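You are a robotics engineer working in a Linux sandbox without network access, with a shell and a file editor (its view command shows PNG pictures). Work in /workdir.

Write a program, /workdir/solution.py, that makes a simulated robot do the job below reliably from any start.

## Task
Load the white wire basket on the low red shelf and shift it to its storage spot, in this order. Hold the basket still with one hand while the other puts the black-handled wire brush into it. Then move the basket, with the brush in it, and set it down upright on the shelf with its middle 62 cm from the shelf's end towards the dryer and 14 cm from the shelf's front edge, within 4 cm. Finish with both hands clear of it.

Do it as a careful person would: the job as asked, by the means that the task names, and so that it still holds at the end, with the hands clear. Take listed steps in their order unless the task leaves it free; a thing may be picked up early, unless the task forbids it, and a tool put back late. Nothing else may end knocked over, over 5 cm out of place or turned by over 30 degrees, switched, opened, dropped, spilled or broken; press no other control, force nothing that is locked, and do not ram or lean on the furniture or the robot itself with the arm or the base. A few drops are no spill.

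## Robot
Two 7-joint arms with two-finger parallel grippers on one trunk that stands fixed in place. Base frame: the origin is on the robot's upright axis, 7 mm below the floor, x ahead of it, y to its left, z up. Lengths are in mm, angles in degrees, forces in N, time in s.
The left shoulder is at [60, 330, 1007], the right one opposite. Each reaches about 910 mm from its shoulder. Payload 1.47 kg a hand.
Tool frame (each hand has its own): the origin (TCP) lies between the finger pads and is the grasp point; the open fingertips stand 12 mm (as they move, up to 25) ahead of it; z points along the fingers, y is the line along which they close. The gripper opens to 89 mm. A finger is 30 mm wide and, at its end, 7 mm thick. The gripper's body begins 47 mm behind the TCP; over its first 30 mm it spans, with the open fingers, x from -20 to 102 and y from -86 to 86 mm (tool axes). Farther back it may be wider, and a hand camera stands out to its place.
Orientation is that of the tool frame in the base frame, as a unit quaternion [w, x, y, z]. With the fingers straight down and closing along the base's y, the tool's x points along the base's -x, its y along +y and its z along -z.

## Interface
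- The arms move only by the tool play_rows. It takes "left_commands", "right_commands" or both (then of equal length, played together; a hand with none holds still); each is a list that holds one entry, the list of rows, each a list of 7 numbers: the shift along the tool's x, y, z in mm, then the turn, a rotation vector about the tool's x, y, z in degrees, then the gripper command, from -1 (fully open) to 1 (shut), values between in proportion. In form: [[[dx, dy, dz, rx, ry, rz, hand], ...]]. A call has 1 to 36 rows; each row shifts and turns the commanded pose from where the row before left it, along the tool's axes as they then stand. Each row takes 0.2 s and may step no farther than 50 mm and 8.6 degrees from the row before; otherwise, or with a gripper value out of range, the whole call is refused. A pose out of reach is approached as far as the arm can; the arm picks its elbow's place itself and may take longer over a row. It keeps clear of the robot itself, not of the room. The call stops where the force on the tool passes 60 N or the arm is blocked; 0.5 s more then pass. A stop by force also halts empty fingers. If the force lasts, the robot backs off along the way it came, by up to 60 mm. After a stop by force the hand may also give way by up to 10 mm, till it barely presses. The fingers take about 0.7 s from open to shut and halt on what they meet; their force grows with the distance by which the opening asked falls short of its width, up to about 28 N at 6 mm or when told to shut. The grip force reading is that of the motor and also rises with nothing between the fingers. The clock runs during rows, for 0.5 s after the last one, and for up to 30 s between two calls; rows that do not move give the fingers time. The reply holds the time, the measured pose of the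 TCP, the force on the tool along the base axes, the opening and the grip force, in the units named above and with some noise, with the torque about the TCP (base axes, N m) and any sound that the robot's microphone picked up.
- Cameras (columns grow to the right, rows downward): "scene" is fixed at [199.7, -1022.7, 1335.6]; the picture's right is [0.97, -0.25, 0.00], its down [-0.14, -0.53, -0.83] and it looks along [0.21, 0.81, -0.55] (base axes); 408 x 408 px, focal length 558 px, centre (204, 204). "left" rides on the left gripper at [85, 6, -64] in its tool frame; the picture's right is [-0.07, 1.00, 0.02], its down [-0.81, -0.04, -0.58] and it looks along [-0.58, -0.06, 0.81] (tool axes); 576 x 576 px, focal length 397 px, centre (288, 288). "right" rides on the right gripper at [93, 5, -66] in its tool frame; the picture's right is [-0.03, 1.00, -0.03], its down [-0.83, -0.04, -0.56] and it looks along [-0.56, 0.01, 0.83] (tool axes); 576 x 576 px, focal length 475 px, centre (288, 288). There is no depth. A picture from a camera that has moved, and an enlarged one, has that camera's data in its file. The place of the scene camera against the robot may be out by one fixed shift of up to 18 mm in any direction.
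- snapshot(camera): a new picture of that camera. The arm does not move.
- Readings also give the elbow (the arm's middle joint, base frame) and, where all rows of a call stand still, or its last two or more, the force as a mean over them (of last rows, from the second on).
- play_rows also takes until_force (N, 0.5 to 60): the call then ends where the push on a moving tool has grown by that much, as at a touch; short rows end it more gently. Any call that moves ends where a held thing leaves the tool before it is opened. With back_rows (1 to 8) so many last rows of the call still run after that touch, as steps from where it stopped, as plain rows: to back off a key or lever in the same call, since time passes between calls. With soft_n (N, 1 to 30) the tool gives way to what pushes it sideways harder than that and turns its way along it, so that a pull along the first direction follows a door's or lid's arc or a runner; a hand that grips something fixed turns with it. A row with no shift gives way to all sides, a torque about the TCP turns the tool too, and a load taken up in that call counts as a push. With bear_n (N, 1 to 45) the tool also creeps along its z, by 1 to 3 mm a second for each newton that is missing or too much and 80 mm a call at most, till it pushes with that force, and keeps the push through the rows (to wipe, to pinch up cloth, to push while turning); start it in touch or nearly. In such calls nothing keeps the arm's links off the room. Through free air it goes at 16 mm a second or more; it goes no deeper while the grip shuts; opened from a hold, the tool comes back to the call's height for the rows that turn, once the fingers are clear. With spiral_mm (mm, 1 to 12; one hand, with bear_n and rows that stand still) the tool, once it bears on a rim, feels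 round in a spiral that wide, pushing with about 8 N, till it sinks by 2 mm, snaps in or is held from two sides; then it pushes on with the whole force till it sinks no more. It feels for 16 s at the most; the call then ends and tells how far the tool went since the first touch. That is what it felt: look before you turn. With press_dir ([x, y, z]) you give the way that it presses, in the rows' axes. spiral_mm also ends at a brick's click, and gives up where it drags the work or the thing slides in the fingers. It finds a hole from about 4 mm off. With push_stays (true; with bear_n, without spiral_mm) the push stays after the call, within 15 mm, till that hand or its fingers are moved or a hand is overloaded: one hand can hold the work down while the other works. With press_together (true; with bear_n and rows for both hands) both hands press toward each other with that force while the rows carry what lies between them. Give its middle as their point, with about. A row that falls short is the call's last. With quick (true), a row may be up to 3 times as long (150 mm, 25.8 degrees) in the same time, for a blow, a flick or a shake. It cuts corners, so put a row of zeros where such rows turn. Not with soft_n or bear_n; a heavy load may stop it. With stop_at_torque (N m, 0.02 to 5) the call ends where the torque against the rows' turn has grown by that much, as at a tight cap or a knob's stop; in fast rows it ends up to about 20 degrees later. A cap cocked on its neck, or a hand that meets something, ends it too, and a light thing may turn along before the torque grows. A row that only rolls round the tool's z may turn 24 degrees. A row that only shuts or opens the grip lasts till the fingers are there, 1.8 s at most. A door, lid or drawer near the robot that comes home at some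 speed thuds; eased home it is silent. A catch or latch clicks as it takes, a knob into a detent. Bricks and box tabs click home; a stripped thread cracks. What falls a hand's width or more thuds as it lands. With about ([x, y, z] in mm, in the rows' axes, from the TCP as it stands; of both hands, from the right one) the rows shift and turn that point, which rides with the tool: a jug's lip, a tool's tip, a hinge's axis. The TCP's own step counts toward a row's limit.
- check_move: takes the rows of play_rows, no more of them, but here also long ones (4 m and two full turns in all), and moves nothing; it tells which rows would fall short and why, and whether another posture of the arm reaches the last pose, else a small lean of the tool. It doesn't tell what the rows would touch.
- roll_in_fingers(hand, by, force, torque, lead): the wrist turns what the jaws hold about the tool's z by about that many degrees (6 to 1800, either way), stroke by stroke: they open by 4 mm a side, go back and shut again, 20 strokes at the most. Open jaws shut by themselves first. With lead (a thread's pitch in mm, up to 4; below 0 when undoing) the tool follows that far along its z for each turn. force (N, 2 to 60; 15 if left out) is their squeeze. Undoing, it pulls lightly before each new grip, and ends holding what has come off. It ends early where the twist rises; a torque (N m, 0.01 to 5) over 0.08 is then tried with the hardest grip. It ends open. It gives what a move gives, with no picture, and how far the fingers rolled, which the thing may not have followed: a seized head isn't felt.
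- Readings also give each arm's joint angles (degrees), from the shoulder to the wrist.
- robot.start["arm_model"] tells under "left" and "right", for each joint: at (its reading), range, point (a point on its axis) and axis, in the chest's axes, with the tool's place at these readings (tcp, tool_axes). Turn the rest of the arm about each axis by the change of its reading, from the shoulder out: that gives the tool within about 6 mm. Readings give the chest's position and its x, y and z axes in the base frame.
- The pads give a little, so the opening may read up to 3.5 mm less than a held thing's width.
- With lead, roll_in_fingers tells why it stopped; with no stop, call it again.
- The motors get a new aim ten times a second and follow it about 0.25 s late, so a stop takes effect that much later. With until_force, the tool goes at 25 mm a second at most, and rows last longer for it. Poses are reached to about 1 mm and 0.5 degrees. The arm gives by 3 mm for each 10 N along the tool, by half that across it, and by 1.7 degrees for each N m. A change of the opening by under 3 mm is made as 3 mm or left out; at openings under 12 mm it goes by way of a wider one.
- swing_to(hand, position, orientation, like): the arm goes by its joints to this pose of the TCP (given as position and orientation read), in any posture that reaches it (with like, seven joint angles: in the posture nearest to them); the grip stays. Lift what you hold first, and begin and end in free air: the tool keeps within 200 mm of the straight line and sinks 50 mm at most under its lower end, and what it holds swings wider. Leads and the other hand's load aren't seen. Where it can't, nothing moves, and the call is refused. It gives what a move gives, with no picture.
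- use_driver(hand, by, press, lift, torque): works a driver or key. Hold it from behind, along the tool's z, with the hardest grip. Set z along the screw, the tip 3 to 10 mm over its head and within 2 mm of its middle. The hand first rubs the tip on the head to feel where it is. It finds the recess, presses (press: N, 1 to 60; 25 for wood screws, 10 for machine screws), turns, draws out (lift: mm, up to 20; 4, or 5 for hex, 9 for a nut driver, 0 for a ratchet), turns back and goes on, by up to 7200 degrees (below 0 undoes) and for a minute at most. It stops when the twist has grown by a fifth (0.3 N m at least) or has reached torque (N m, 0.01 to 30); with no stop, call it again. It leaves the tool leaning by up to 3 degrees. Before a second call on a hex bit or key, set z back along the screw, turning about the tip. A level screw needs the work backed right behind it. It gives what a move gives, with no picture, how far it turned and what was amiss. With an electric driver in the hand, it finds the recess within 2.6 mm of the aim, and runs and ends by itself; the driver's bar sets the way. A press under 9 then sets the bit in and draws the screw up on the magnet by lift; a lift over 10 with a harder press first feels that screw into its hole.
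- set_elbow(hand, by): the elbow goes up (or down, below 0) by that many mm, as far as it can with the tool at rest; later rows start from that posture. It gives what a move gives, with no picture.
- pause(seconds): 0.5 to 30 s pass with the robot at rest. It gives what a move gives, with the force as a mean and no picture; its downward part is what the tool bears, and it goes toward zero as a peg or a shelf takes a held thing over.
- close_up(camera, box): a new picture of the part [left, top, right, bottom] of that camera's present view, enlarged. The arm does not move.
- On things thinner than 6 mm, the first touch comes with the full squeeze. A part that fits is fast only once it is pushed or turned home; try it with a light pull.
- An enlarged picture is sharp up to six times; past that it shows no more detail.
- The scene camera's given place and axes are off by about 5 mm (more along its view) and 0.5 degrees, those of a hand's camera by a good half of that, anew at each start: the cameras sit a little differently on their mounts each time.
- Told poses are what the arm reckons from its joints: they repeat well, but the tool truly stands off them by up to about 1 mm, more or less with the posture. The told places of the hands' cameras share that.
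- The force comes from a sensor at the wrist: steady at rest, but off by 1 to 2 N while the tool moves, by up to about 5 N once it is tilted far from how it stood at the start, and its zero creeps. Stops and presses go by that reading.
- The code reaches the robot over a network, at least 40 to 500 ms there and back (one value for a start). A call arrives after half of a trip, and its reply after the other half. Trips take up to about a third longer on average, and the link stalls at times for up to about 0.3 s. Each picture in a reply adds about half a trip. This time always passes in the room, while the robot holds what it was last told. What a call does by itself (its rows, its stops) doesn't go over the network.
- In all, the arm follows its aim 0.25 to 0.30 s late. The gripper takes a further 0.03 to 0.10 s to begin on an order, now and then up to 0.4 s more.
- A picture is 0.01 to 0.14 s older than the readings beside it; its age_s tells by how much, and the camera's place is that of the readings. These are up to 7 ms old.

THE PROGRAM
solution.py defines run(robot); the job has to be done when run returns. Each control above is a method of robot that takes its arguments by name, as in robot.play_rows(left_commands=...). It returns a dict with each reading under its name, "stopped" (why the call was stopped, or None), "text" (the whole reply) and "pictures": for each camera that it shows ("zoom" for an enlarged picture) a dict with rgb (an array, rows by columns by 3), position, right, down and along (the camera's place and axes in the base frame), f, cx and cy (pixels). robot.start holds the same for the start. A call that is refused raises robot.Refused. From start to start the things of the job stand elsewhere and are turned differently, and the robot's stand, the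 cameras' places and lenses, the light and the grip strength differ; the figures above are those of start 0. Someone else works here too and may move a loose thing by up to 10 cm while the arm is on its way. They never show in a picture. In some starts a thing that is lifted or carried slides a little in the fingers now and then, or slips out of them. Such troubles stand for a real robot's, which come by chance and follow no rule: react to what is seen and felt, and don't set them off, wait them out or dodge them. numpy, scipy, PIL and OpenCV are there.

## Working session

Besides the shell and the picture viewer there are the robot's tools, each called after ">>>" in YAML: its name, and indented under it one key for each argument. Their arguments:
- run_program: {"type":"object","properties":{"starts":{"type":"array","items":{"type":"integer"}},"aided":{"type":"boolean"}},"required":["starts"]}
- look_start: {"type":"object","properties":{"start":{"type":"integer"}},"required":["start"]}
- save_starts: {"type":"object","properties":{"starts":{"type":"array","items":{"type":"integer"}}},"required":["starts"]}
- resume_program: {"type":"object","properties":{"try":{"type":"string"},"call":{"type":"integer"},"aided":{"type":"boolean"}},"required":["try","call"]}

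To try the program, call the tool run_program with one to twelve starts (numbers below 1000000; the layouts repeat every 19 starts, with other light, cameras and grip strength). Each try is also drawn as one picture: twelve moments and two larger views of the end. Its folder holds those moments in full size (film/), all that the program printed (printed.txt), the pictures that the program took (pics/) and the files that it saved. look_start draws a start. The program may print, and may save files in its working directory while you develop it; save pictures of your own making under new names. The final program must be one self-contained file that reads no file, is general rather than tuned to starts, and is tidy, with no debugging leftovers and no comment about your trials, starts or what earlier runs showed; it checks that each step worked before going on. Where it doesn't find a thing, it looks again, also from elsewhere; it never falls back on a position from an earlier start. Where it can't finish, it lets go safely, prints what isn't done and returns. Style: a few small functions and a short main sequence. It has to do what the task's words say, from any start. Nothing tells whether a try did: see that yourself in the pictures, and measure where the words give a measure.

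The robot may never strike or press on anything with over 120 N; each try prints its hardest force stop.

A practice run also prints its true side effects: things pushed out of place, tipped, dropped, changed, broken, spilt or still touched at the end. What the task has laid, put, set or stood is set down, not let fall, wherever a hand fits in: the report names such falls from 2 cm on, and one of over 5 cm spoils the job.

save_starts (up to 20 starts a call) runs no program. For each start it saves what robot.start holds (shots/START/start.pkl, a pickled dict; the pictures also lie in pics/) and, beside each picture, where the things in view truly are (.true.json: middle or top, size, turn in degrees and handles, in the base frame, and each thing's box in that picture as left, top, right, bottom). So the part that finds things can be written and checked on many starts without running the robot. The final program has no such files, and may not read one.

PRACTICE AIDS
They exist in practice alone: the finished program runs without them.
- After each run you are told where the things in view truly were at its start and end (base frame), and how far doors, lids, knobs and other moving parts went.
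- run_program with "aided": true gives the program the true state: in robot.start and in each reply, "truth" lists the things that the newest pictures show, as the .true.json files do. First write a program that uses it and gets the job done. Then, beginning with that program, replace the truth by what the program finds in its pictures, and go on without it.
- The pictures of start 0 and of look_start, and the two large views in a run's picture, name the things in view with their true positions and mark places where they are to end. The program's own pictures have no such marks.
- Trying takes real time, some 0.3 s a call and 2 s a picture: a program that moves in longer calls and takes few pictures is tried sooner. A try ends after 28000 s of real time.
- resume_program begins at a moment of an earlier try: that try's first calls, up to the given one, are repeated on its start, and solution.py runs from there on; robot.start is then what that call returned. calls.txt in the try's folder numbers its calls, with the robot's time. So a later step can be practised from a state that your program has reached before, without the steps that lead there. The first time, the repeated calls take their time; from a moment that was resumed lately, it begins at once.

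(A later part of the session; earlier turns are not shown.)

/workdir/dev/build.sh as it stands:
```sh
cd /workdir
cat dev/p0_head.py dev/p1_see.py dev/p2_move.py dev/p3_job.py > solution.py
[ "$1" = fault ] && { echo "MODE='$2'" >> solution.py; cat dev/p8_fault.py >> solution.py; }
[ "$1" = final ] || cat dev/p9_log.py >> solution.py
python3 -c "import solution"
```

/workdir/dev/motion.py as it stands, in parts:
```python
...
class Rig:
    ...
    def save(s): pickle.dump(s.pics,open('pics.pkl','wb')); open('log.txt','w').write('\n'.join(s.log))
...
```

```bash
cd /workdir && sh dev/build.sh final && cp solution.py dev/solution_049_final.py && wc -l solution.py && (python3 -m pyflakes solution.py 2>&1 | head); awk 'length>120' solution.py | wc -l; grep -n "open(\|truth\|_LOG\|FAULT\|MODE" solution.py; cat dev/p0_head.py dev/p1_see.py
```

```text
991 solution.py
python3.13: No module named pyflakes
0
"""Put the wire brush into the wire basket, then carry the basket to its storage spot.

Lengths are in mm, angles in degrees. A hand's pose is [x, y, z, yaw, roll, pitch]: with all
angles zero the fingers point down and the camera is on the far side; pitch swings the fingers
towards the camera's side, roll swings them along the line on which they close.
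"""
from contextlib import suppress
from dataclasses import dataclass, replace
from itertools import filterfalse, product

import cv2
import numpy as np
from scipy import ndimage, optimize
from scipy.spatial import cKDTree
from scipy.spatial.transform import Rotation

SPOT_FROM_END, SPOT_FROM_FRONT = 620.0, 140.0
SIDE, OTHER = {"left": 1, "right": -1}, {"left": "right", "right": "left"}
FULL_GAP, READY_GAP, RELEASE_GAP = 89.0, 50.0, 38.0
EASY_POSTURE = [0, -10, 0, 138, 0, 28, 0]
TRIES = 5

# Rough shapes, from which the fits to the pictures begin.
BASKET_SIZE = (200.0, 360.0, 150.0)
WIRE_RADIUS, CORNER_RADIUS, HANDLE_HALF, HANDLE_OUT = 3.5, 20.0, 50.0, 12.0
BRUSH_LENGTH, BRUSH_THICK, BRISTLE_SHARE, BRISTLE_HEIGHT = 190.0, 19.0, 0.4, 24.0
PIPE_HEIGHT, PIPE_RADIUS = 92.0, 16.0


class Trouble(Exception):
    """A step of the job can't be done."""


def wrap(angle, period=360.0):
    return (angle + period / 2) % period - period / 2


def grid(*ranges):
    return np.stack(np.meshgrid(*ranges, indexing="ij"), axis=-1).astype(float)


@dataclass
class Frame:
    """A level frame: an origin, and a turn about the upright."""
    origin: np.ndarray
    yaw: float

    def matrix(self):
        c, s = np.cos(np.radians(self.yaw)), np.sin(np.radians(self.yaw))
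        return np.array([[c, -s, 0], [s, c, 0], [0, 0, 1]])

    def to_base(self, points):
        return np.asarray(points) @ self.matrix().T + self.origin

    def to_local(self, points):
        return (np.asarray(points) - self.origin) @ self.matrix()

    def pose(self, local):
        local = np.asarray(local, float)
        return np.concatenate([self.to_base(local[..., :3]), local[..., 3:] + [self.yaw, 0, 0]], -1)

    def matches(self, other, shift, turn):
        return (np.linalg.norm((self.origin - other.origin)[:2]) < shift
                and abs(wrap(self.yaw - other.yaw)) < turn)


@dataclass
class Shelf(Frame):
    """From the top's front corner at the dryer's end; x to the wall, y to the dryer."""
    depth: float


@dataclass
class Basket(Frame):
    """From the middle of the foot ring; x across, y along."""
    size: np.ndarray


@dataclass
class Brush(Frame):
    """From the middle of the stock; x to the head. The bristles stand to side -1, 0 (up) or 1."""
    length: float
    side: int

    def place(self):
        return self.pose([np.zeros(6)])

    def ends(self):
        return self.to_base([[s * self.length / 2, 0, 0] for s in (1, -1)])


# ---------------------------------------------------------------- seeing

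class View:
    """A picture with its camera, as maps of lightness and of the shelf's red."""

    def __init__(self, picture, fingers=()):
        self.position = np.array(picture["position"], float)
        self.axes = np.array([picture["right"], picture["down"], picture["along"]], float)
        self.focal, self.centre = picture["f"], np.array([picture["cx"], picture["cy"]]) - 0.5
        logs = np.log(cv2.GaussianBlur(np.float32(picture["rgb"]), (0, 0), 1.0) + 6)
        redness = logs[..., 0] - logs[..., 1]
        typical = np.median(redness[redness >= min(0.6 * np.percentile(redness, 97), redness.max())])
        self.redness = redness / max(typical, 0.7)
        self.red = np.clip((self.redness - 0.3) / 0.4, 0, 1)
        self.light = logs[..., 1]
        # The shelf as if no thin wires lay over it, and what is dark and not next to anything light.
        self.bare = cv2.morphologyEx(self.red, cv2.MORPH_CLOSE, cv2.getStructuringElement(cv2.MORPH_ELLIPSE, (7, 7)))
        self.black = (1 - self.bare) * np.clip(9.5 - 2 * ndimage.maximum_filter(self.light, 5), 0, 1)
        self.clear = np.ones(redness.shape, np.float32)
        for corners in fingers:
            cv2.fillConvexPoly(self.clear, cv2.convexHull(np.int32(self.project(corners)[0])), 0)

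    def project(self, points):
        local = (points - self.position) @ self.axes.T
        depth = np.maximum(local[..., 2], 1.0)
        return self.centre + self.focal * local[..., :2] / depth[..., None], depth

    def sample(self, image, points):
        return pixel_values(image, self.project(points)[0])

    def sees(self, points):
        return pixel_values(self.clear, self.project(points)[0], "constant") > 0.99

    def hide(self, points):
        for column, row in np.int32(self.project(points)[0]).tolist():
            cv2.circle(self.clear, (column, row), 10, 0, -1)
        return self


def pixel_values(image, pixels, mode="nearest"):
    return ndimage.map_coordinates(image, [pixels[..., 1], pixels[..., 0]], order=1, mode=mode)


def nearest_first(views, point):
    return sorted(views, key=lambda view: np.linalg.norm(view.position - point))


def shows_red(views, points):
    return np.array([view.sees(points) & (view.sample(view.red, points) > 0.6) for view in views])


def room_grid(z, cell):
    return grid(np.arange(-50, 950, cell), np.arange(-850, 850, cell), [z])[:, :, 0]


def rough_shelf_height(views):
    """The height at which the views agree best on the outline of what is red."""
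    def agreement(z):
        points = room_grid(z, 5)
        edges = np.array([np.gradient(cv2.GaussianBlur(view.sample(view.red, points), (0, 0), 1.2))
                          * ndimage.minimum_filter(view.sees(points), 5) for view in views])
        return (edges.sum(0) ** 2).sum() / ((edges ** 2).sum() + 1)
    heights = np.arange(300.0, 700.0, 7)
    scores = np.array([agreement(z) for z in heights])
    return heights[np.argmax(scores - ndimage.median_filter(scores, 17, mode="nearest"))] - WIRE_RADIUS


def find_shelf(views, z):
    """The largest red patch at that height, squared up by its sharpest edges; or None."""
    points = room_grid(z, 3)
    red = ndimage.binary_closing(shows_red(views, points).any(0), iterations=4)
    labels, count = ndimage.label(ndimage.binary_opening(red, iterations=5))
    if count == 0:
        return None
    top = points[labels == 1 + np.argmax(np.bincount(labels.ravel())[1:])]

    def crispness(yaw):
        counts = np.histogram(Frame(np.zeros(3), yaw).to_local(top)[:, 0], 3000, (-1500, 1500))[0]
        return np.ptp(ndimage.gaussian_filter1d(counts.astype(float), 3, order=1))

    frame = Frame(np.zeros(3), max(np.arange(-65, 65, 0.25), key=crispness))
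    across, along, _ = frame.to_local(top).T
    (front, back), (begin, end) = extent(across), extent(along)
    if not 180 < back - front < 420 or end - begin < 400:
        return None
    return trim_end(views, Shelf(frame.to_base([front, end, z]), frame.yaw, back - front))


def extent(values):
    """Where the values begin and end, strays left out."""
    counts, edges = np.histogram(values, 3000, (-1500, 1500))
    counts = ndimage.gaussian_filter1d(counts.astype(float), 3)
    full = np.flatnonzero(counts > 0.45 * np.percentile(counts[counts > 0.1], 75))
    return edges[full[0]], edges[full[-1] + 1]


def trim_end(views, shelf):
    """Put the shelf's end where the redness falls across its whole depth: what lies beyond may be reddish too."""
    along = np.arange(-150, 40, 2.0)
    points = shelf.to_base(grid(np.arange(10, shelf.depth - 10, 4), along, [0])[:, :, 0])
    fall = 0.0
    for view in views:
        redness = ndimage.grey_closing(view.sample(view.redness, points), (1, 16))
        slope = -ndimage.gaussian_filter1d(redness, 1.5, axis=1, order=1)
        fall = fall + (np.tanh(slope / 0.1) * view.sees(points)).sum(0)
    return replace(shelf, origin=shelf.to_base([0, along[np.argmax(fall)], 0])) if fall.max() > 8 else shelf


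def basket_wires(size):
    """The basket's rim, foot ring and handles as pairs of end points."""
    x, y, z = size[0] / 2, size[1] / 2, size[2]
    a, b = x - CORNER_RADIUS, y - CORNER_RADIUS
    wires = []
    for s in (1, -1):
        for level in (0, z):
            wires += [[(s * x, -b, level), (s * x, 0, level)], [(s * x, 0, level), (s * x, b, level)],
                      [(-a, s * y, level), (a, s * y, level)]]
        wires.append([(t * HANDLE_HALF, s * (y + HANDLE_OUT), z + HANDLE_OUT) for t in (1, -1)])
    return np.array(wires)


def wire_points(size, count=16):
    """Points on the basket's wires, and the wires' directions there."""
    wires = basket_wires(size)
    span = wires[:, 1] - wires[:, 0]
    points = wires[:, :1] + span[:, None] * ((np.arange(count) + 0.5) / count)[:, None]
    return points.reshape(-1, 3), np.repeat(span / np.linalg.norm(span, axis=1)[:, None], count, 0)


def top_grid(shelf, z, cell):
    """Points at a height z over the part of the shelf that the hands can reach."""
    xs, ys = np.arange(-120, shelf.depth + 40, cell), np.arange(-1100, 120, cell)
    return shelf.to_base(grid(xs, ys, [z - shelf.origin[2]])[:, :, 0])


def match(evidence, points, weights, yaw, cell):
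    """For each cell, the weighted sum of the evidence under a turned pattern of points."""
    cells = np.round(Frame(np.zeros(3), yaw).to_base(points)[:, :2] / cell).astype(int)
    half = np.abs(cells).max(0)
    kernel = np.zeros(2 * half + 1, np.float32)
    np.add.at(kernel, tuple((cells + half).T), weights)
    return cv2.filter2D(np.float32(evidence), -1, kernel, borderType=cv2.BORDER_CONSTANT)


def wire_evidence(view, points):
    lines = np.tanh(ndimage.white_tophat(view.sample(view.light, points), 10) / 0.8)
    return (cv2.GaussianBlur(lines, (0, 0), 0.9) - 0.3) * view.sees(points)


def search_basket(views, shelf, size, cell=3.0):
    """The place on the shelf where the basket's outline covers most thin light lines."""
    foot = top_grid(shelf, shelf.origin[2] + WIRE_RADIUS, cell)
    points = wire_points(size, 30)[0]
    layers = [(sum(wire_evidence(view, foot + [0, 0, z]) for view in views), points[points[:, 2] == z])
              for z in np.unique(points[:, 2])]
    yaws = np.arange(-60, 60, 1.5)
    scores = np.array([sum(match(evidence, layer, 1, yaw, cell) for evidence, layer in layers) for yaw in yaws])
    turn, row, column = np.unravel_index(scores.argmax(), scores.shape)
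    return Basket(foot[row, column], shelf.yaw + yaws[turn], np.array(size))


def trace_wires(view, basket, span):
    """For the basket's points: if in view, if a wire lies within span of them, its normal and pixel."""
    points, ways = wire_points(basket.size)
    pixels, depth = view.project(basket.to_base(points))
    tangents = view.project(basket.to_base(points + ways))[0] - pixels
    normals = tangents[:, ::-1] * [1, -1] / (np.linalg.norm(tangents, axis=1)[:, None] + 1e-9)
    scale = (view.focal / depth)[:, None]
    offsets = np.arange(-12, 12.1, 0.25) * scale

    def light(shift):
        return pixel_values(view.light, pixels[:, None] + (offsets + shift)[..., None] * normals[:, None])

    inner, outer = 0.4 * WIRE_RADIUS * scale, 1.2 * WIRE_RADIUS * scale + 1.0
    ridge = np.minimum(light(inner) - light(outer), light(-inner) - light(-outer))
    ridge = ndimage.gaussian_filter1d(np.maximum(ridge, 0), 3, axis=1)
    peaks = (ridge > 0.05) & (ridge == ndimage.maximum_filter1d(ridge, 21, axis=1))
    distance = np.where(peaks, np.abs(offsets / scale), np.inf)
    nearest = np.take_along_axis(offsets, distance.argmin(1)[:, None], 1)
    seen = view.sees(basket.to_base(points))
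    return seen, seen & (distance.min(1) < span), normals, pixels + nearest * normals


def fit_basket(views, guess, size_leeway):
    """Lay the wire model on the pictures. Gives the basket and the share of it that was found."""
    def basket(x):
        return Basket(guess.origin + x[:3], guess.yaw + x[3], guess.size * (1 + size_leeway * x[4:]))

    def misfit(x):
        points = basket(x).to_base(wire_points(basket(x).size)[0])
        errors = [((view.project(points)[0] - pixels) * normals).sum(1)[found]
                  for view, (_, found, normals, pixels) in zip(views, traces)]
        return np.concatenate(errors + [x[:4] / 20, x[4:]])

    x = np.zeros(7)
    for span in (10, 7, 5, 3, 3):
        traces = [trace_wires(view, basket(x), span) for view in views]
        x = optimize.least_squares(misfit, x, loss="cauchy", f_scale=span / 4).x
    seen, found = np.sum([trace_wires(view, basket(x), 1.5)[:2] for view in views], axis=(0, 2))
    return basket(x), found / max(seen, 60)


def find_basket(views, shelf, size=None):
    """The basket, or None. With no size given that is measured too, which takes two views."""
    sizes = [size] if size is not None else [np.multiply(BASKET_SIZE, k) for k in (0.95, 1.0, 1.05)]
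    fits = [fit_basket(views, search_basket(views, shelf, s), 0.04 * (size is None)) for s in sizes]
    basket, share = max(fits, key=lambda fit: fit[1])
    return basket if share > 0.55 else None


def brush_pattern(length, side):
    """Points on the brush, with weights that add up to 1, and around it, adding up to -1."""
    points = grid(np.arange(-130, 131, 2), np.arange(-60, 61, 2), [0])[:, :, 0]
    x, y = points[..., 0] / BRUSH_LENGTH, points[..., 1]
    bristles = (x > 0.5 - BRISTLE_SHARE) & (side * y > 0) & (side * y < BRUSH_THICK / 2 + BRISTLE_HEIGHT)
    body = (np.abs(x) < 0.5) & ((np.abs(y) < BRUSH_THICK / 2) | bristles)
    distance = ndimage.distance_transform_edt(~body)
    border = (distance > 1.5) & (distance < 12)
    weights = body / body.sum() - border / border.sum()
    return points[body | border] * [length / BRUSH_LENGTH, 1, 1], weights[body | border]


def brush_evidence(views, shelf, points):
    """1 where black shows on the shelf, -1 where red does; and whether either does. Farther views only fill gaps."""
    local, total, seen = shelf.to_local(points), 0.0, 0.0
    on_shelf = (local[..., 0] > 0) & (local[..., 0] < shelf.depth) & (local[..., 1] < 0)
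    for view in nearest_first(views, points.reshape(-1, 3).mean(0)):
        red, black = view.sample(view.bare, points), view.sample(view.black, points)
        weight = (view.sees(points) & on_shelf) * (1 - seen)
        total, seen = total + weight * (black - red), seen + weight * (black + red)
    return total, seen


def fit_brush(views, shelf, guess, length_leeway):
    """Lay the brush's outline on the pictures. Gives the brush and how well it fits, up to 2."""
    points, weights = brush_pattern(guess.length, guess.side)

    def brush(x):
        return replace(guess, origin=guess.to_base([x[0], x[1], 0]), yaw=guess.yaw + x[2],
                       length=guess.length * (1 + length_leeway * np.tanh(x[3] / 10)))

    def evidence(x):
        return brush_evidence(views, shelf, brush(x).to_base(points * [brush(x).length / guess.length, 1, 1]))

    x = optimize.minimize(lambda x: 2e-5 * (x @ x) - evidence(x)[0] @ weights, np.zeros(4), method="Nelder-Mead",
                          options=dict(initial_simplex=np.r_[np.zeros((1, 4)), 3 * np.eye(4)], xatol=0.2)).x
    values, seen = evidence(x)
    parts = [np.maximum(weights, 0), np.minimum(weights, 0)]
    return brush(x), sum(values @ part / max(abs(seen @ part), 0.8) for part in parts)


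def find_brush(views, shelf, cell=2.0):
    """The brush, lying on the shelf or on the basket's floor, or None."""
    plane = top_grid(shelf, shelf.origin[2] + BRUSH_THICK / 2, cell)
    evidence = brush_evidence(views, shelf, plane)[0]
    fits = []
    for side in (-1, 0, 1):
        pattern, yaws = brush_pattern(BRUSH_LENGTH, side), np.arange(-180, 180, 4.0)
        scores = np.array([match(evidence, *pattern, yaw, cell) for yaw in yaws])
        turn, row, column = np.unravel_index(scores.argmax(), scores.shape)
        guess = Brush(plane[row, column], shelf.yaw + yaws[turn], BRUSH_LENGTH, side)
        fits.append(fit_brush(views, shelf, guess, 0.1))
    brush, quality = max(fits, key=lambda fit: fit[1] + 0.1 * abs(fit[0].side))
    bristles_may_be_hidden = brush.side == 0 and not sum(view.sees(brush.ends()) for view in views).all()
    return brush if quality > 1.25 and not bristles_may_be_hidden else None


def brush_is_gone(view, brush):
    """True if the shelf's red shows where the brush's stock should lie."""
    lines = brush.to_base(grid(np.arange(-75, 76, 5), [-6, 0, 6], [0])[:, :, 0])
    return bool(np.all(shows_red([view], lines)[0].sum(0) > 0.2 * view.sees(lines).sum(0)))


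def find_clutter(views, shelf):
    """Points that fill the other things on the shelf: what hides the top in every view, and all below it."""
    points = shelf.to_base(grid(np.arange(0, shelf.depth, 8), np.arange(-1100, 0, 8), np.arange(300, 0, -15)))
    counted, hiding = 0, 0
    for view in views:
        rays = points - view.position
        behind = shelf.to_local(view.position + rays * (shelf.origin - view.position)[2] / rays[..., 2:])
        counts = view.sees(points) & (behind[..., 0] > 5) & (behind[..., 0] < shelf.depth - 15)
        lighter = view.sample(view.light, points) > np.median(view.light[view.red >= view.red.max()]) + 0.75
        counted, hiding = counted + counts, hiding + (counts & lighter)
    solid = ndimage.binary_opening((hiding == counted) & (counted >= 2), np.ones((3, 3, 1)))
    return points[np.maximum.accumulate(solid, axis=2)]
```

>>> run_program:
  starts: [1026,1027,1028,1029,1030,1031,1032,1033,1034,1035]

```text
start 1026: the program ran to its end; ended at 269 s after 132 calls; force stops 0; side effects: none; picture: runs/049_start1026/film.png
truly, at the start (base frame, mm): wire brush middle [474.0, -263.0, 486.0], turned 79.0 degrees; freezer basket middle [483.0, 119.0, 562.0], turned -170.0 degrees; low red shelf top [500.0, -369.0, 477.0], turned -3.0 degrees; wood filler tube middle [547.0, -462.0, 621.0], turned -49.0 degrees; stir stick middle [417.0, -558.0, 614.0], turned 2.0 degrees; stir stick middle [414.0, -554.0, 605.0], turned -2.0 degrees; stir stick middle [410.0, -550.0, 598.0], turned -6.0 degrees
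truly, at the end (base frame, mm): wire brush middle [483.0, -186.0, 492.0], turned 107.0 degrees; freezer basket middle [512.0, -157.0, 562.0], turned 177.0 degrees; low red shelf top [500.0, -369.0, 477.0], turned -3.0 degrees; wood filler tube middle [547.0, -462.0, 621.0], turned -49.0 degrees
truly, parts that move: caulking gun trigger turns from 0 (shut) to 20 (open) degrees: -0 at the start, -0 to -0 on the way, -0 at the end
Done: the basket stands at its storage spot with the brush in it.

start 1027: the program ran to its end; ended at 252 s after 136 calls; force stops 0; side effects: none; picture: runs/049_start1027/film.png
truly, at the start (base frame, mm): wire brush middle [477.0, -400.0, 475.0], turned -21.0 degrees; freezer basket middle [532.0, 64.0, 550.0], turned -28.0 degrees; low red shelf top [506.0, -419.0, 466.0], turned -5.0 degrees
truly, at the end (base frame, mm): wire brush middle [531.0, -225.0, 481.0], turned -74.0 degrees; freezer basket middle [525.0, -206.0, 550.0], turned -4.0 degrees; low red shelf top [506.0, -419.0, 466.0], turned -5.0 degrees; wood filler tube middle [532.0, -506.0, 620.0], turned -119.0 degrees
Done: the basket stands at its storage spot with the brush in it.

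start 1028: the program ran to its end; ended at 245 s after 130 calls; force stops 0; side effects: none; picture: runs/049_start1028/film.png
truly, at the start (base frame, mm): wire brush middle [528.0, -324.0, 473.0], turned 134.0 degrees; freezer basket middle [526.0, 39.0, 549.0], turned 166.0 degrees; low red shelf top [563.0, -360.0, 464.0], turned 3.0 degrees
truly, at the end (base frame, mm): wire brush middle [529.0, -173.0, 479.0], turned 112.0 degrees; freezer basket middle [558.0, -148.0, 549.0], turned -178.0 degrees; low red shelf top [563.0, -360.0, 464.0], turned 3.0 degrees; wood filler tube middle [631.0, -451.0, 608.0], turned -51.0 degrees
Done: the basket stands at its storage spot with the brush in it.

start 1029: the program ran to its end; ended at 326 s after 180 calls; force stops 0; side effects: none; picture: runs/049_start1029/film.png
truly, at the start (base frame, mm): wire brush middle [530.0, -63.0, 480.0], turned -1.0 degrees; freezer basket middle [523.0, 271.0, 556.0], turned 180.0 degrees; low red shelf top [611.0, -270.0, 471.0], turned 4.0 degrees
truly, at the end (base frame, mm): wire brush middle [588.0, -48.0, 486.0], turned 118.0 degrees; freezer basket middle [606.0, -46.0, 556.0], turned -177.0 degrees; low red shelf top [611.0, -270.0, 471.0], turned 4.0 degrees; wood filler tube middle [706.0, -357.0, 625.0], turned -121.0 degrees
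truly, parts that move: caulking gun trigger turns from 0 (shut) to 20 (open) degrees: -0 at the start, -0 to -0 on the way, -0 at the end
The right hand lost its hold at 64 s.
The right hand lost its hold at 154 s.
Done: the basket stands at its storage spot with the brush in it.

start 1030: the program ran to its end; ended at 277 s after 137 calls; force stops 0; side effects: none; picture: runs/049_start1030/film.png
truly, at the start (base frame, mm): wire brush middle [561.0, -256.0, 480.0], turned -10.0 degrees; freezer basket middle [477.0, 178.0, 556.0], turned 1.0 degrees; low red shelf top [563.0, -337.0, 471.0], turned 5.0 degrees; wood filler tube middle [599.0, -422.0, 607.0], turned -108.0 degrees; stir stick middle [506.0, -535.0, 608.0], turned 10.0 degrees; stir stick middle [501.0, -531.0, 599.0], turned 6.0 degrees; stir stick middle [497.0, -528.0, 592.0], turned 2.0 degrees; painters caulk tube middle [616.0, -563.0, 607.0], turned -95.0 degrees; enamel paint can middle [499.0, -508.0, 531.0], turned -75.0 degrees
truly, at the end (base frame, mm): wire brush middle [563.0, -155.0, 486.0], turned -66.0 degrees; freezer basket middle [550.0, -120.0, 556.0], turned 5.0 degrees; low red shelf top [563.0, -337.0, 471.0], turned 5.0 degrees; wood filler tube middle [599.0, -422.0, 607.0], turned -108.0 degrees
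truly, parts that move: caulking gun trigger turns from 0 (shut) to 20 (open) degrees: -0 at the start, -0 to -0 on the way, -0 at the end
Done: the basket stands at its storage spot with the brush in it.

start 1031: the program ran to its end; ended at 321 s after 135 calls; force stops 0; side effects: none; picture: runs/049_start1031/film.png
truly, at the start (base frame, mm): wire brush middle [532.0, -225.0, 474.0], turned -132.0 degrees; freezer basket middle [525.0, 148.0, 550.0], turned -169.0 degrees; low red shelf top [482.0, -425.0, 465.0], turned -7.0 degrees; wood filler tube middle [530.0, -511.0, 610.0], turned -89.0 degrees; painters caulk tube middle [509.0, -589.0, 610.0], turned -40.0 degrees
truly, at the end (base frame, mm): wire brush middle [523.0, -243.0, 480.0], turned -97.0 degrees; freezer basket middle [510.0, -211.0, 550.0], turned 173.0 degrees; low red shelf top [482.0, -425.0, 465.0], turned -7.0 degrees; wood filler tube middle [530.0, -511.0, 610.0], turned -89.0 degrees
truly, parts that move: caulking gun trigger turns from 0 (shut) to 20 (open) degrees: -0 at the start, -0 to -0 on the way, -0 at the end
Done: the basket stands at its storage spot with the brush in it.

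start 1032: the program ran to its end; ended at 258 s after 135 calls; force stops 0; side effects: none; picture: runs/049_start1032/film.png
truly, at the start (base frame, mm): wire brush middle [655.0, -206.0, 480.0], turned 52.0 degrees; freezer basket middle [612.0, 215.0, 555.0], turned 175.0 degrees; low red shelf top [595.0, -305.0, 471.0], turned 0.0 degrees; wood filler tube middle [652.0, -398.0, 614.0], turned -105.0 degrees; stir stick middle [523.0, -498.0, 607.0], turned 6.0 degrees; stir stick middle [519.0, -494.0, 597.0], turned 1.0 degrees
truly, at the end (base frame, mm): wire brush middle [586.0, -88.0, 486.0], turned 111.0 degrees; freezer basket middle [598.0, -87.0, 555.0], turned 180.0 degrees; wood filler tube middle [652.0, -398.0, 614.0], turned -105.0 degrees
Done: the basket stands at its storage spot with the brush in it.

start 1033: the program ran to its end; ended at 213 s after 105 calls; force stops 0; side effects: none; picture: runs/049_start1033/film.png
truly, at the start (base frame, mm): wire brush middle [457.0, -346.0, 469.0], turned -75.0 degrees; freezer basket middle [524.0, 120.0, 545.0], turned -6.0 degrees; low red shelf top [477.0, -398.0, 460.0], turned -6.0 degrees
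truly, at the end (base frame, mm): wire brush middle [505.0, -217.0, 475.0], turned -74.0 degrees; freezer basket middle [499.0, -186.0, 545.0], turned -5.0 degrees; low red shelf top [477.0, -398.0, 460.0], turned -6.0 degrees; wood filler tube middle [549.0, -495.0, 613.0], turned -62.0 degrees
truly, parts that move: caulking gun trigger turns from 0 (shut) to 20 (open) degrees: -0 at the start, -0 to -0 on the way, -0 at the end
Done: the basket stands at its storage spot with the brush in it.

start 1034: the program ran to its end; ended at 257 s after 134 calls; force stops 0; side effects: none; picture: runs/049_start1034/film.png
truly, at the start (base frame, mm): wire brush middle [539.0, -74.0, 485.0], turned -172.0 degrees; freezer basket middle [499.0, 345.0, 561.0], turned -2.0 degrees; low red shelf top [553.0, -281.0, 476.0], turned 3.0 degrees
truly, at the end (base frame, mm): wire brush middle [554.0, -63.0, 491.0], turned -86.0 degrees; freezer basket middle [543.0, -63.0, 561.0], turned 3.0 degrees; wood filler tube middle [616.0, -342.0, 627.0], turned -81.0 degrees
Done: the basket stands at its storage spot with the brush in it.

start 1035: the program ran to its end; ended at 301 s after 134 calls; force stops 0; side effects: none; picture: runs/049_start1035/film.png
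truly, at the start (base frame, mm): wire brush middle [432.0, -273.0, 470.0], turned -175.0 degrees; freezer basket middle [487.0, 226.0, 546.0], turned -164.0 degrees; low red shelf top [491.0, -349.0, 461.0], turned -2.0 degrees
truly, at the end (base frame, mm): wire brush middle [508.0, -181.0, 476.0], turned -109.0 degrees; freezer basket middle [503.0, -130.0, 546.0], turned 178.0 degrees; low red shelf top [491.0, -349.0, 461.0], turned -2.0 degrees; wood filler tube middle [511.0, -452.0, 600.0], turned -62.0 degrees
truly, parts that move: caulking gun trigger turns from 0 (shut) to 20 (open) degrees: -0 at the start, -0 to -0 on the way, -0 at the end
Done: the basket stands at its storage spot with the brush in it.
```

```bash
cd /workdir && cat dev/err.py; python3 dev/err.py <<'E'
1026 512 -157 500 -369 -3
1027 525 -206 506 -419 -5
1028 558 -148 563 -360 3
1029 606 -46 611 -270 4
1030 550 -120 563 -337 5
1031 510 -211 482 -425 -7
1032 598 -87 595 -305 0
1033 499 -186 477 -398 -6
1034 543 -63 553 -281 3
1035 503 -130 491 -349 -2
E
ls runs/049_start1029 runs/049_start1029/film; head -c 600 runs/049_start1029/calls.txt
```

```text
import sys,numpy as np
# lines: start bx by sx sy yaw
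for l in sys.stdin:
    s,bx,by,sx,sy,a=map(float,l.split()); a=np.radians(a); d=np.array([bx-sx,by-sy])
    v=d@[np.cos(a),np.sin(a)]; u=d@[-np.sin(a),np.cos(a)]-220
    print(f"{s:.0f}: across {v:+.0f} along {u:+.0f} = {np.hypot(u,v):.0f}",end='; ')
1026: across +1 along -8 = 8; 1027: across +0 along -6 = 6; 1028: across +6 along -8 = 10; 1029: across +11 along +4 = 11; 1030: across +6 along -3 = 7; 1031: across +2 along -4 = 5; 1032: across +3 along -2 = 4; 1033: across -0 along -7 = 7; 1034: across +1 along -2 = 2; 1035: across +4 along -1 = 4; runs/049_start1029:
calls.txt
film
film.png
pics
printed.txt
solution.py

runs/049_start1029/film:
00_0s.png
01_25s.png
02_46s.png
03_65s.png
04_90s.png
05_110s.png
06_138s.png
07_166s.png
08_201s.png
09_236s.png
10_280s.png
11_326s.png
1 5.8 s play_rows
2 5.9 s snapshot
3 6.0 s snapshot
4 11.2 s play_rows
5 11.3 s snapshot
6 11.4 s snapshot
7 13.8 s play_rows
8 13.9 s snapshot
9 14.0 s snapshot
10 15.8 s play_rows
11 15.9 s snapshot
12 16.0 s snapshot
13 24.7 s play_rows
14 26.3 s play_rows
15 27.2 s set_elbow
16 28.1 s play_rows
17 30.5 s play_rows
18 31.6 s set_elbow
19 31.6 s snapshot
20 31.8 s snapshot
21 40.4 s play_rows
22 41.3 s set_elbow
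23 43.2 s play_rows
24 44.9 s play_rows
25 46.1 s set_elbow
26 47.0 s set_elbow
27 49.0 s play_rows
28 54.6 s play_rows
29 54.6 s snapshot
30 56.9 s play_rows
31 59.4 s play_rows
32 
```

View /workdir/runs/049_start1029/film.png

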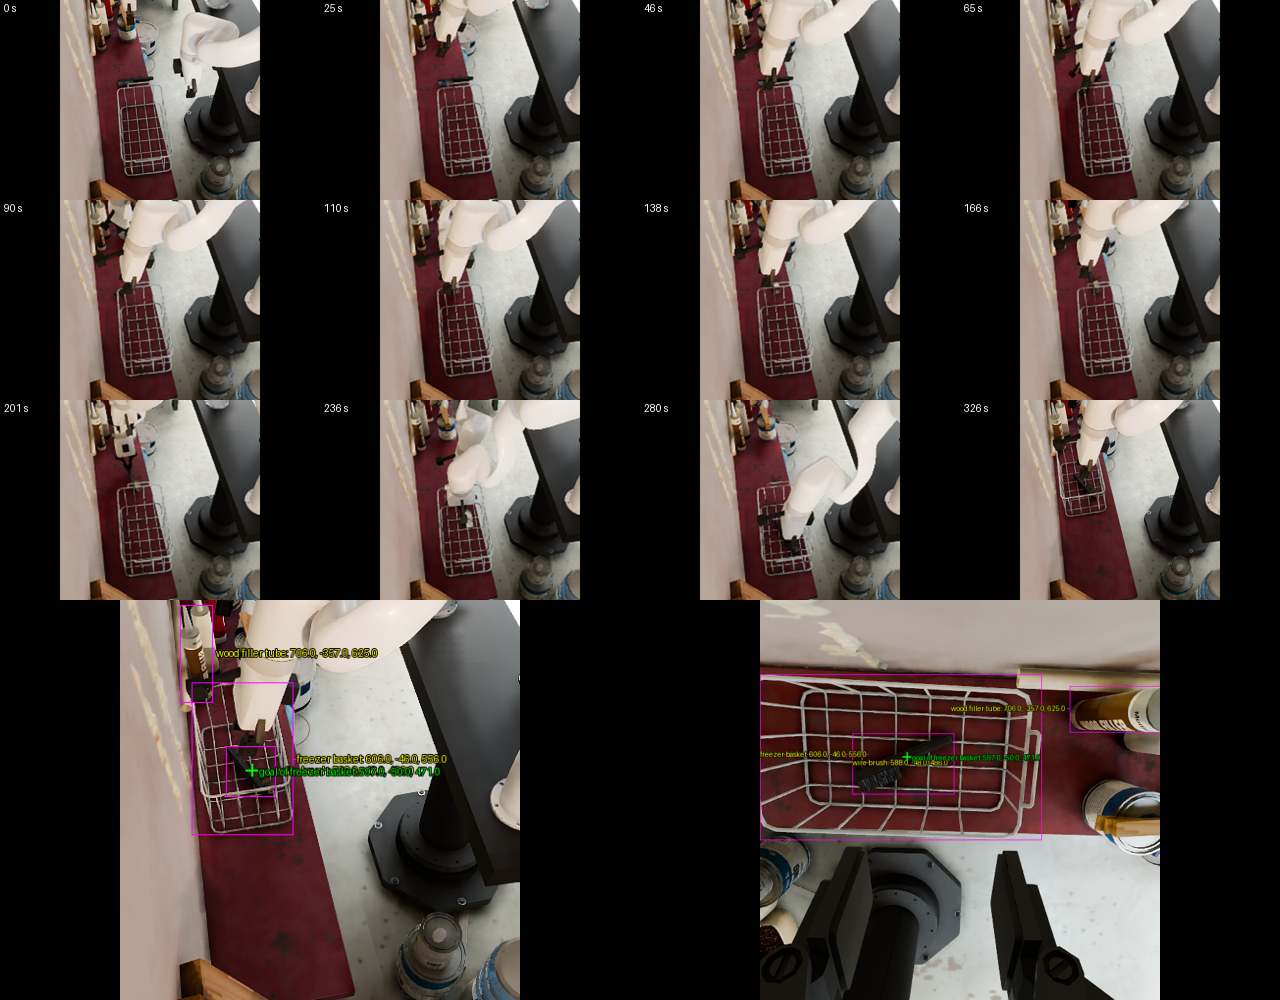

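>>> run_program:
  starts: [1036,1037,1038,1039,1040,1041,1042,1043,1044]

```text
start 1036: the program ran to its end; ended at 195 s after 106 calls; force stops 0; side effects: none; picture: runs/050_start1036/film.png
truly, at the start (base frame, mm): wire brush middle [455.0, -332.0, 471.0], turned -89.0 degrees; freezer basket middle [506.0, 118.0, 547.0], turned -6.0 degrees; low red shelf top [464.0, -400.0, 462.0], turned -6.0 degrees
truly, at the end (base frame, mm): wire brush middle [499.0, -211.0, 477.0], turned -76.0 degrees; freezer basket middle [490.0, -180.0, 547.0], turned -6.0 degrees
Done: the basket stands at its storage spot with the brush in it.

start 1037: the program ran to its end; ended at 233 s after 129 calls; force stops 0; side effects: none; picture: runs/050_start1037/film.png
truly, at the start (base frame, mm): wire brush middle [483.0, -322.0, 478.0], turned 78.0 degrees; freezer basket middle [541.0, 108.0, 554.0], turned -11.0 degrees; low red shelf top [521.0, -441.0, 469.0], turned -5.0 degrees
truly, at the end (base frame, mm): wire brush middle [513.0, -239.0, 484.0], turned 105.0 degrees; freezer basket middle [545.0, -221.0, 554.0], turned -5.0 degrees; low red shelf top [521.0, -441.0, 469.0], turned -5.0 degrees; wood filler tube middle [589.0, -512.0, 607.0], turned -73.0 degrees
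Done: the basket stands at its storage spot with the brush in it.

start 1038: the program ran to its end; ended at 444 s after 203 calls; force stops 0; side effects: none; picture: runs/050_start1038/film.png
truly, at the start (base frame, mm): wire brush middle [445.0, -179.0, 489.0], turned -167.0 degrees; freezer basket middle [498.0, 103.0, 564.0], turned 170.0 degrees; low red shelf top [496.0, -415.0, 480.0], turned -4.0 degrees; wood filler tube middle [564.0, -534.0, 614.0], turned -60.0 degrees
truly, at the end (base frame, mm): wire brush middle [529.0, -218.0, 495.0], turned -75.0 degrees; freezer basket middle [513.0, -208.0, 564.0], turned 176.0 degrees; low red shelf top [496.0, -415.0, 480.0], turned -4.0 degrees
truly, parts that move: caulking gun trigger turns from 0 (shut) to 20 (open) degrees: -0 at the start, -0 to -0 on the way, -0 at the end
The right hand lost its hold at 184 s.
Done: the basket stands at its storage spot with the brush in it.

start 1039: the program ran to its end; ended at 262 s after 137 calls; force stops 0; side effects: none; picture: runs/050_start1039/film.png
truly, at the start (base frame, mm): wire brush middle [468.0, -227.0, 475.0], turned 3.0 degrees; freezer basket middle [514.0, 153.0, 551.0], turned -4.0 degrees; low red shelf top [522.0, -418.0, 466.0], turned -5.0 degrees; wood filler tube middle [581.0, -507.0, 621.0], turned -113.0 degrees; stir stick middle [433.0, -605.0, 605.0], turned 1.0 degrees; stir stick middle [429.0, -600.0, 596.0], turned -4.0 degrees; stir stick middle [425.0, -596.0, 589.0], turned -8.0 degrees; painters caulk tube middle [593.0, -626.0, 621.0], turned -119.0 degrees
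truly, at the end (base frame, mm): wire brush middle [552.0, -229.0, 481.0], turned -75.0 degrees; freezer basket middle [543.0, -201.0, 551.0], turned -5.0 degrees; low red shelf top [522.0, -418.0, 466.0], turned -5.0 degrees; wood filler tube middle [581.0, -507.0, 621.0], turned -113.0 degrees
truly, parts that move: caulking gun trigger turns from 0 (shut) to 20 (open) degrees: -0 at the start, -0 to -0 on the way, -0 at the end
Done: the basket stands at its storage spot with the brush in it.

start 1040: the program ran to its end; ended at 256 s after 134 calls; force stops 0; side effects: none; picture: runs/050_start1040/film.png
truly, at the start (base frame, mm): wire brush middle [283.0, -515.0, 478.0], turned 106.0 degrees; freezer basket middle [616.0, -209.0, 553.0], turned -37.0 degrees; low red shelf top [227.0, -634.0, 469.0], turned -41.0 degrees; stir stick middle [45.0, -731.0, 605.0], turned -36.0 degrees; stir stick middle [44.0, -725.0, 595.0], turned -40.0 degrees; stir stick middle [44.0, -719.0, 589.0], turned -44.0 degrees; painters caulk tube middle [152.0, -842.0, 613.0], turned -177.0 degrees; wood filler tube middle [211.0, -786.0, 613.0], turned -89.0 degrees; fire stop tube middle [25.0, -888.0, 613.0], turned -150.0 degrees; enamel paint can middle [60.0, -707.0, 528.0], turned -121.0 degrees; interior paint can middle [-139.0, -1051.0, 757.0], turned -141.0 degrees; caulking gun middle [-95.0, -823.0, 498.0], turned -55.0 degrees
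truly, at the end (base frame, mm): wire brush middle [354.0, -463.0, 484.0], turned 69.0 degrees; freezer basket middle [374.0, -476.0, 553.0], turned -41.0 degrees; low red shelf top [227.0, -634.0, 469.0], turned -41.0 degrees
Done: the basket stands at its storage spot with the brush in it.

start 1041: the program ran to its end; ended at 261 s after 134 calls; force stops 0; side effects: none; picture: runs/050_start1041/film.png
truly, at the start (base frame, mm): wire brush middle [523.0, -204.0, 489.0], turned 180.0 degrees; freezer basket middle [548.0, 187.0, 565.0], turned 171.0 degrees; low red shelf top [510.0, -340.0, 480.0], turned -2.0 degrees
truly, at the end (base frame, mm): wire brush middle [528.0, -130.0, 495.0], turned 66.0 degrees; freezer basket middle [525.0, -122.0, 565.0], turned 178.0 degrees; low red shelf top [510.0, -340.0, 480.0], turned -2.0 degrees
truly, parts that move: caulking gun trigger turns from 0 (shut) to 20 (open) degrees: -0 at the start, -0 to -0 on the way, -0 at the end
Done: the basket stands at its storage spot with the brush in it.

start 1042: the program ran to its end; ended at 208 s after 107 calls; force stops 0; side effects: none; picture: runs/050_start1042/film.png
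truly, at the start (base frame, mm): wire brush middle [586.0, -80.0, 489.0], turned -94.0 degrees; freezer basket middle [520.0, 275.0, 564.0], turned 27.0 degrees; low red shelf top [592.0, -258.0, 480.0], turned 6.0 degrees
truly, at the end (base frame, mm): wire brush middle [572.0, -41.0, 495.0], turned -103.0 degrees; freezer basket middle [573.0, -36.0, 564.0], turned 6.0 degrees
truly, parts that move: caulking gun trigger turns from 0 (shut) to 20 (open) degrees: -0 at the start, -0 to -0 on the way, -0 at the end
Done: the basket stands at its storage spot with the brush in it.

start 1043: the program ran to its end; ended at 238 s after 105 calls; force stops 0; side effects: none; picture: runs/050_start1043/film.png
truly, at the start (base frame, mm): wire brush middle [511.0, -246.0, 479.0], turned 128.0 degrees; freezer basket middle [553.0, 130.0, 555.0], turned -8.0 degrees; low red shelf top [550.0, -370.0, 470.0], turned -2.0 degrees; wood filler tube middle [546.0, -454.0, 616.0], turned -45.0 degrees
truly, at the end (base frame, mm): wire brush middle [525.0, -171.0, 485.0], turned 107.0 degrees; freezer basket middle [557.0, -153.0, 555.0], turned -1.0 degrees; low red shelf top [550.0, -370.0, 470.0], turned -2.0 degrees; wood filler tube middle [546.0, -454.0, 616.0], turned -45.0 degrees
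Done: the basket stands at its storage spot with the brush in it.

start 1044: the program ran to its end; ended at 253 s after 133 calls; force stops 0; side effects: none; picture: runs/050_start1044/film.png
truly, at the start (base frame, mm): wire brush middle [508.0, -302.0, 476.0], turned -1.0 degrees; freezer basket middle [519.0, 34.0, 552.0], turned -13.0 degrees; low red shelf top [557.0, -385.0, 467.0], turned 1.0 degrees; wood filler tube middle [600.0, -456.0, 623.0], turned -71.0 degrees; stir stick middle [486.0, -579.0, 606.0], turned 6.0 degrees; stir stick middle [482.0, -575.0, 597.0], turned 2.0 degrees; stir stick middle [478.0, -571.0, 591.0], turned -2.0 degrees; painters caulk tube middle [637.0, -581.0, 623.0], turned -127.0 degrees
truly, at the end (base frame, mm): wire brush middle [561.0, -199.0, 482.0], turned -67.0 degrees; freezer basket middle [554.0, -173.0, 552.0], turned 2.0 degrees; low red shelf top [557.0, -385.0, 467.0], turned 1.0 degrees; wood filler tube middle [600.0, -456.0, 623.0], turned -71.0 degrees
truly, parts that move: caulking gun trigger turns from 0 (shut) to 20 (open) degrees: -0 at the start, -0 to -0 on the way, -0 at the end
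Done: the basket stands at its storage spot with the brush in it.
```

```bash
cd /workdir && python3 dev/err.py <<'E'
1036 490 -180 464 -400 -6
1037 545 -221 521 -441 -5
1038 513 -208 496 -415 -4
1039 543 -201 522 -418 -5
1040 374 -476 227 -634 -41
1041 525 -122 510 -340 -2
1042 573 -36 592 -258 6
1043 557 -153 550 -370 -2
1044 554 -173 557 -385 1
E
echo; cmp solution.py runs/050_start1044/solution.py && cmp solution.py runs/049_start1026/solution.py && echo same
awk '$2>150 && $2<215' runs/050_start1038/calls.txt | tr '\n' ';'; echo; ls runs/050_start1038/pics | grep png | tr '\n' ' '
python3 - <<'E'
from PIL import Image, ImageDraw
import glob
fs=sorted(glob.glob('/workdir/runs/049_*/film.png')+glob.glob('/workdir/runs/050_*/film.png'))
W=Image.new('RGB',(5*300,4*300))
for i,f in enumerate(fs):
    im=Image.open(f).convert('RGB').crop((760,600,1160,1000)).resize((300,300)); ImageDraw.Draw(im).text((4,285),f.split('start')[1][:4],fill=(0,255,255))
    W.paste(im,(i%5*300,i//5*300))
W.save('/workdir/dev/ends_049_050.png')
E
```

```text
1036: across +3 along +2 = 3; 1037: across +5 along +1 = 5; 1038: across +3 along -12 = 13; 1039: across +2 along -2 = 3; 1040: across +7 along -4 = 8; 1041: across +7 along -2 = 8; 1042: across +4 along +3 = 5; 1043: across -1 along -3 = 3; 1044: across +1 along -8 = 8; 
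same
66 150.8 s play_rows;67 151.2 s snapshot;68 154.0 s play_rows;69 157.0 s play_rows;70 158.2 s play_rows;71 159.7 s play_rows;72 161.0 s play_rows;73 164.7 s play_rows;74 166.0 s play_rows;75 170.8 s play_rows;76 172.0 s set_elbow;77 173.7 s play_rows;78 174.1 s snapshot;79 176.4 s play_rows;80 179.4 s play_rows;81 179.8 s snapshot;82 181.6 s play_rows;83 184.5 s play_rows;84 186.0 s play_rows;85 187.5 s play_rows;86 190.2 s play_rows;87 192.1 s play_rows;88 195.9 s play_rows;89 197.1 s set_elbow;90 199.2 s play_rows;91 201.3 s play_rows;92 202.5 s set_elbow;93 203.0 s snapshot;94 203.6 s snapshot;95 211.2 s play_rows;96 212.4 s set_elbow;97 213.8 s play_rows;
000_left.png 000_right.png 000_scene.png 003_left.png 004_right.png 007_left.png 008_right.png 010_left.png 011_right.png 014_left.png 015_right.png 027_left.png 028_right.png 039_right.png 059_left.png 060_right.png 073_left.png 087_right.png 100_left.png 103_left.png 118_left.png 119_right.png 129_right.png 147_left.png 148_right.png 159_left.png 171_right.png 183_left.png 187_left.png 206_left.png 207_right.png 212_left.png 216_left.png 222_right.png 225_right.png 241_left.png 242_right.png 
```

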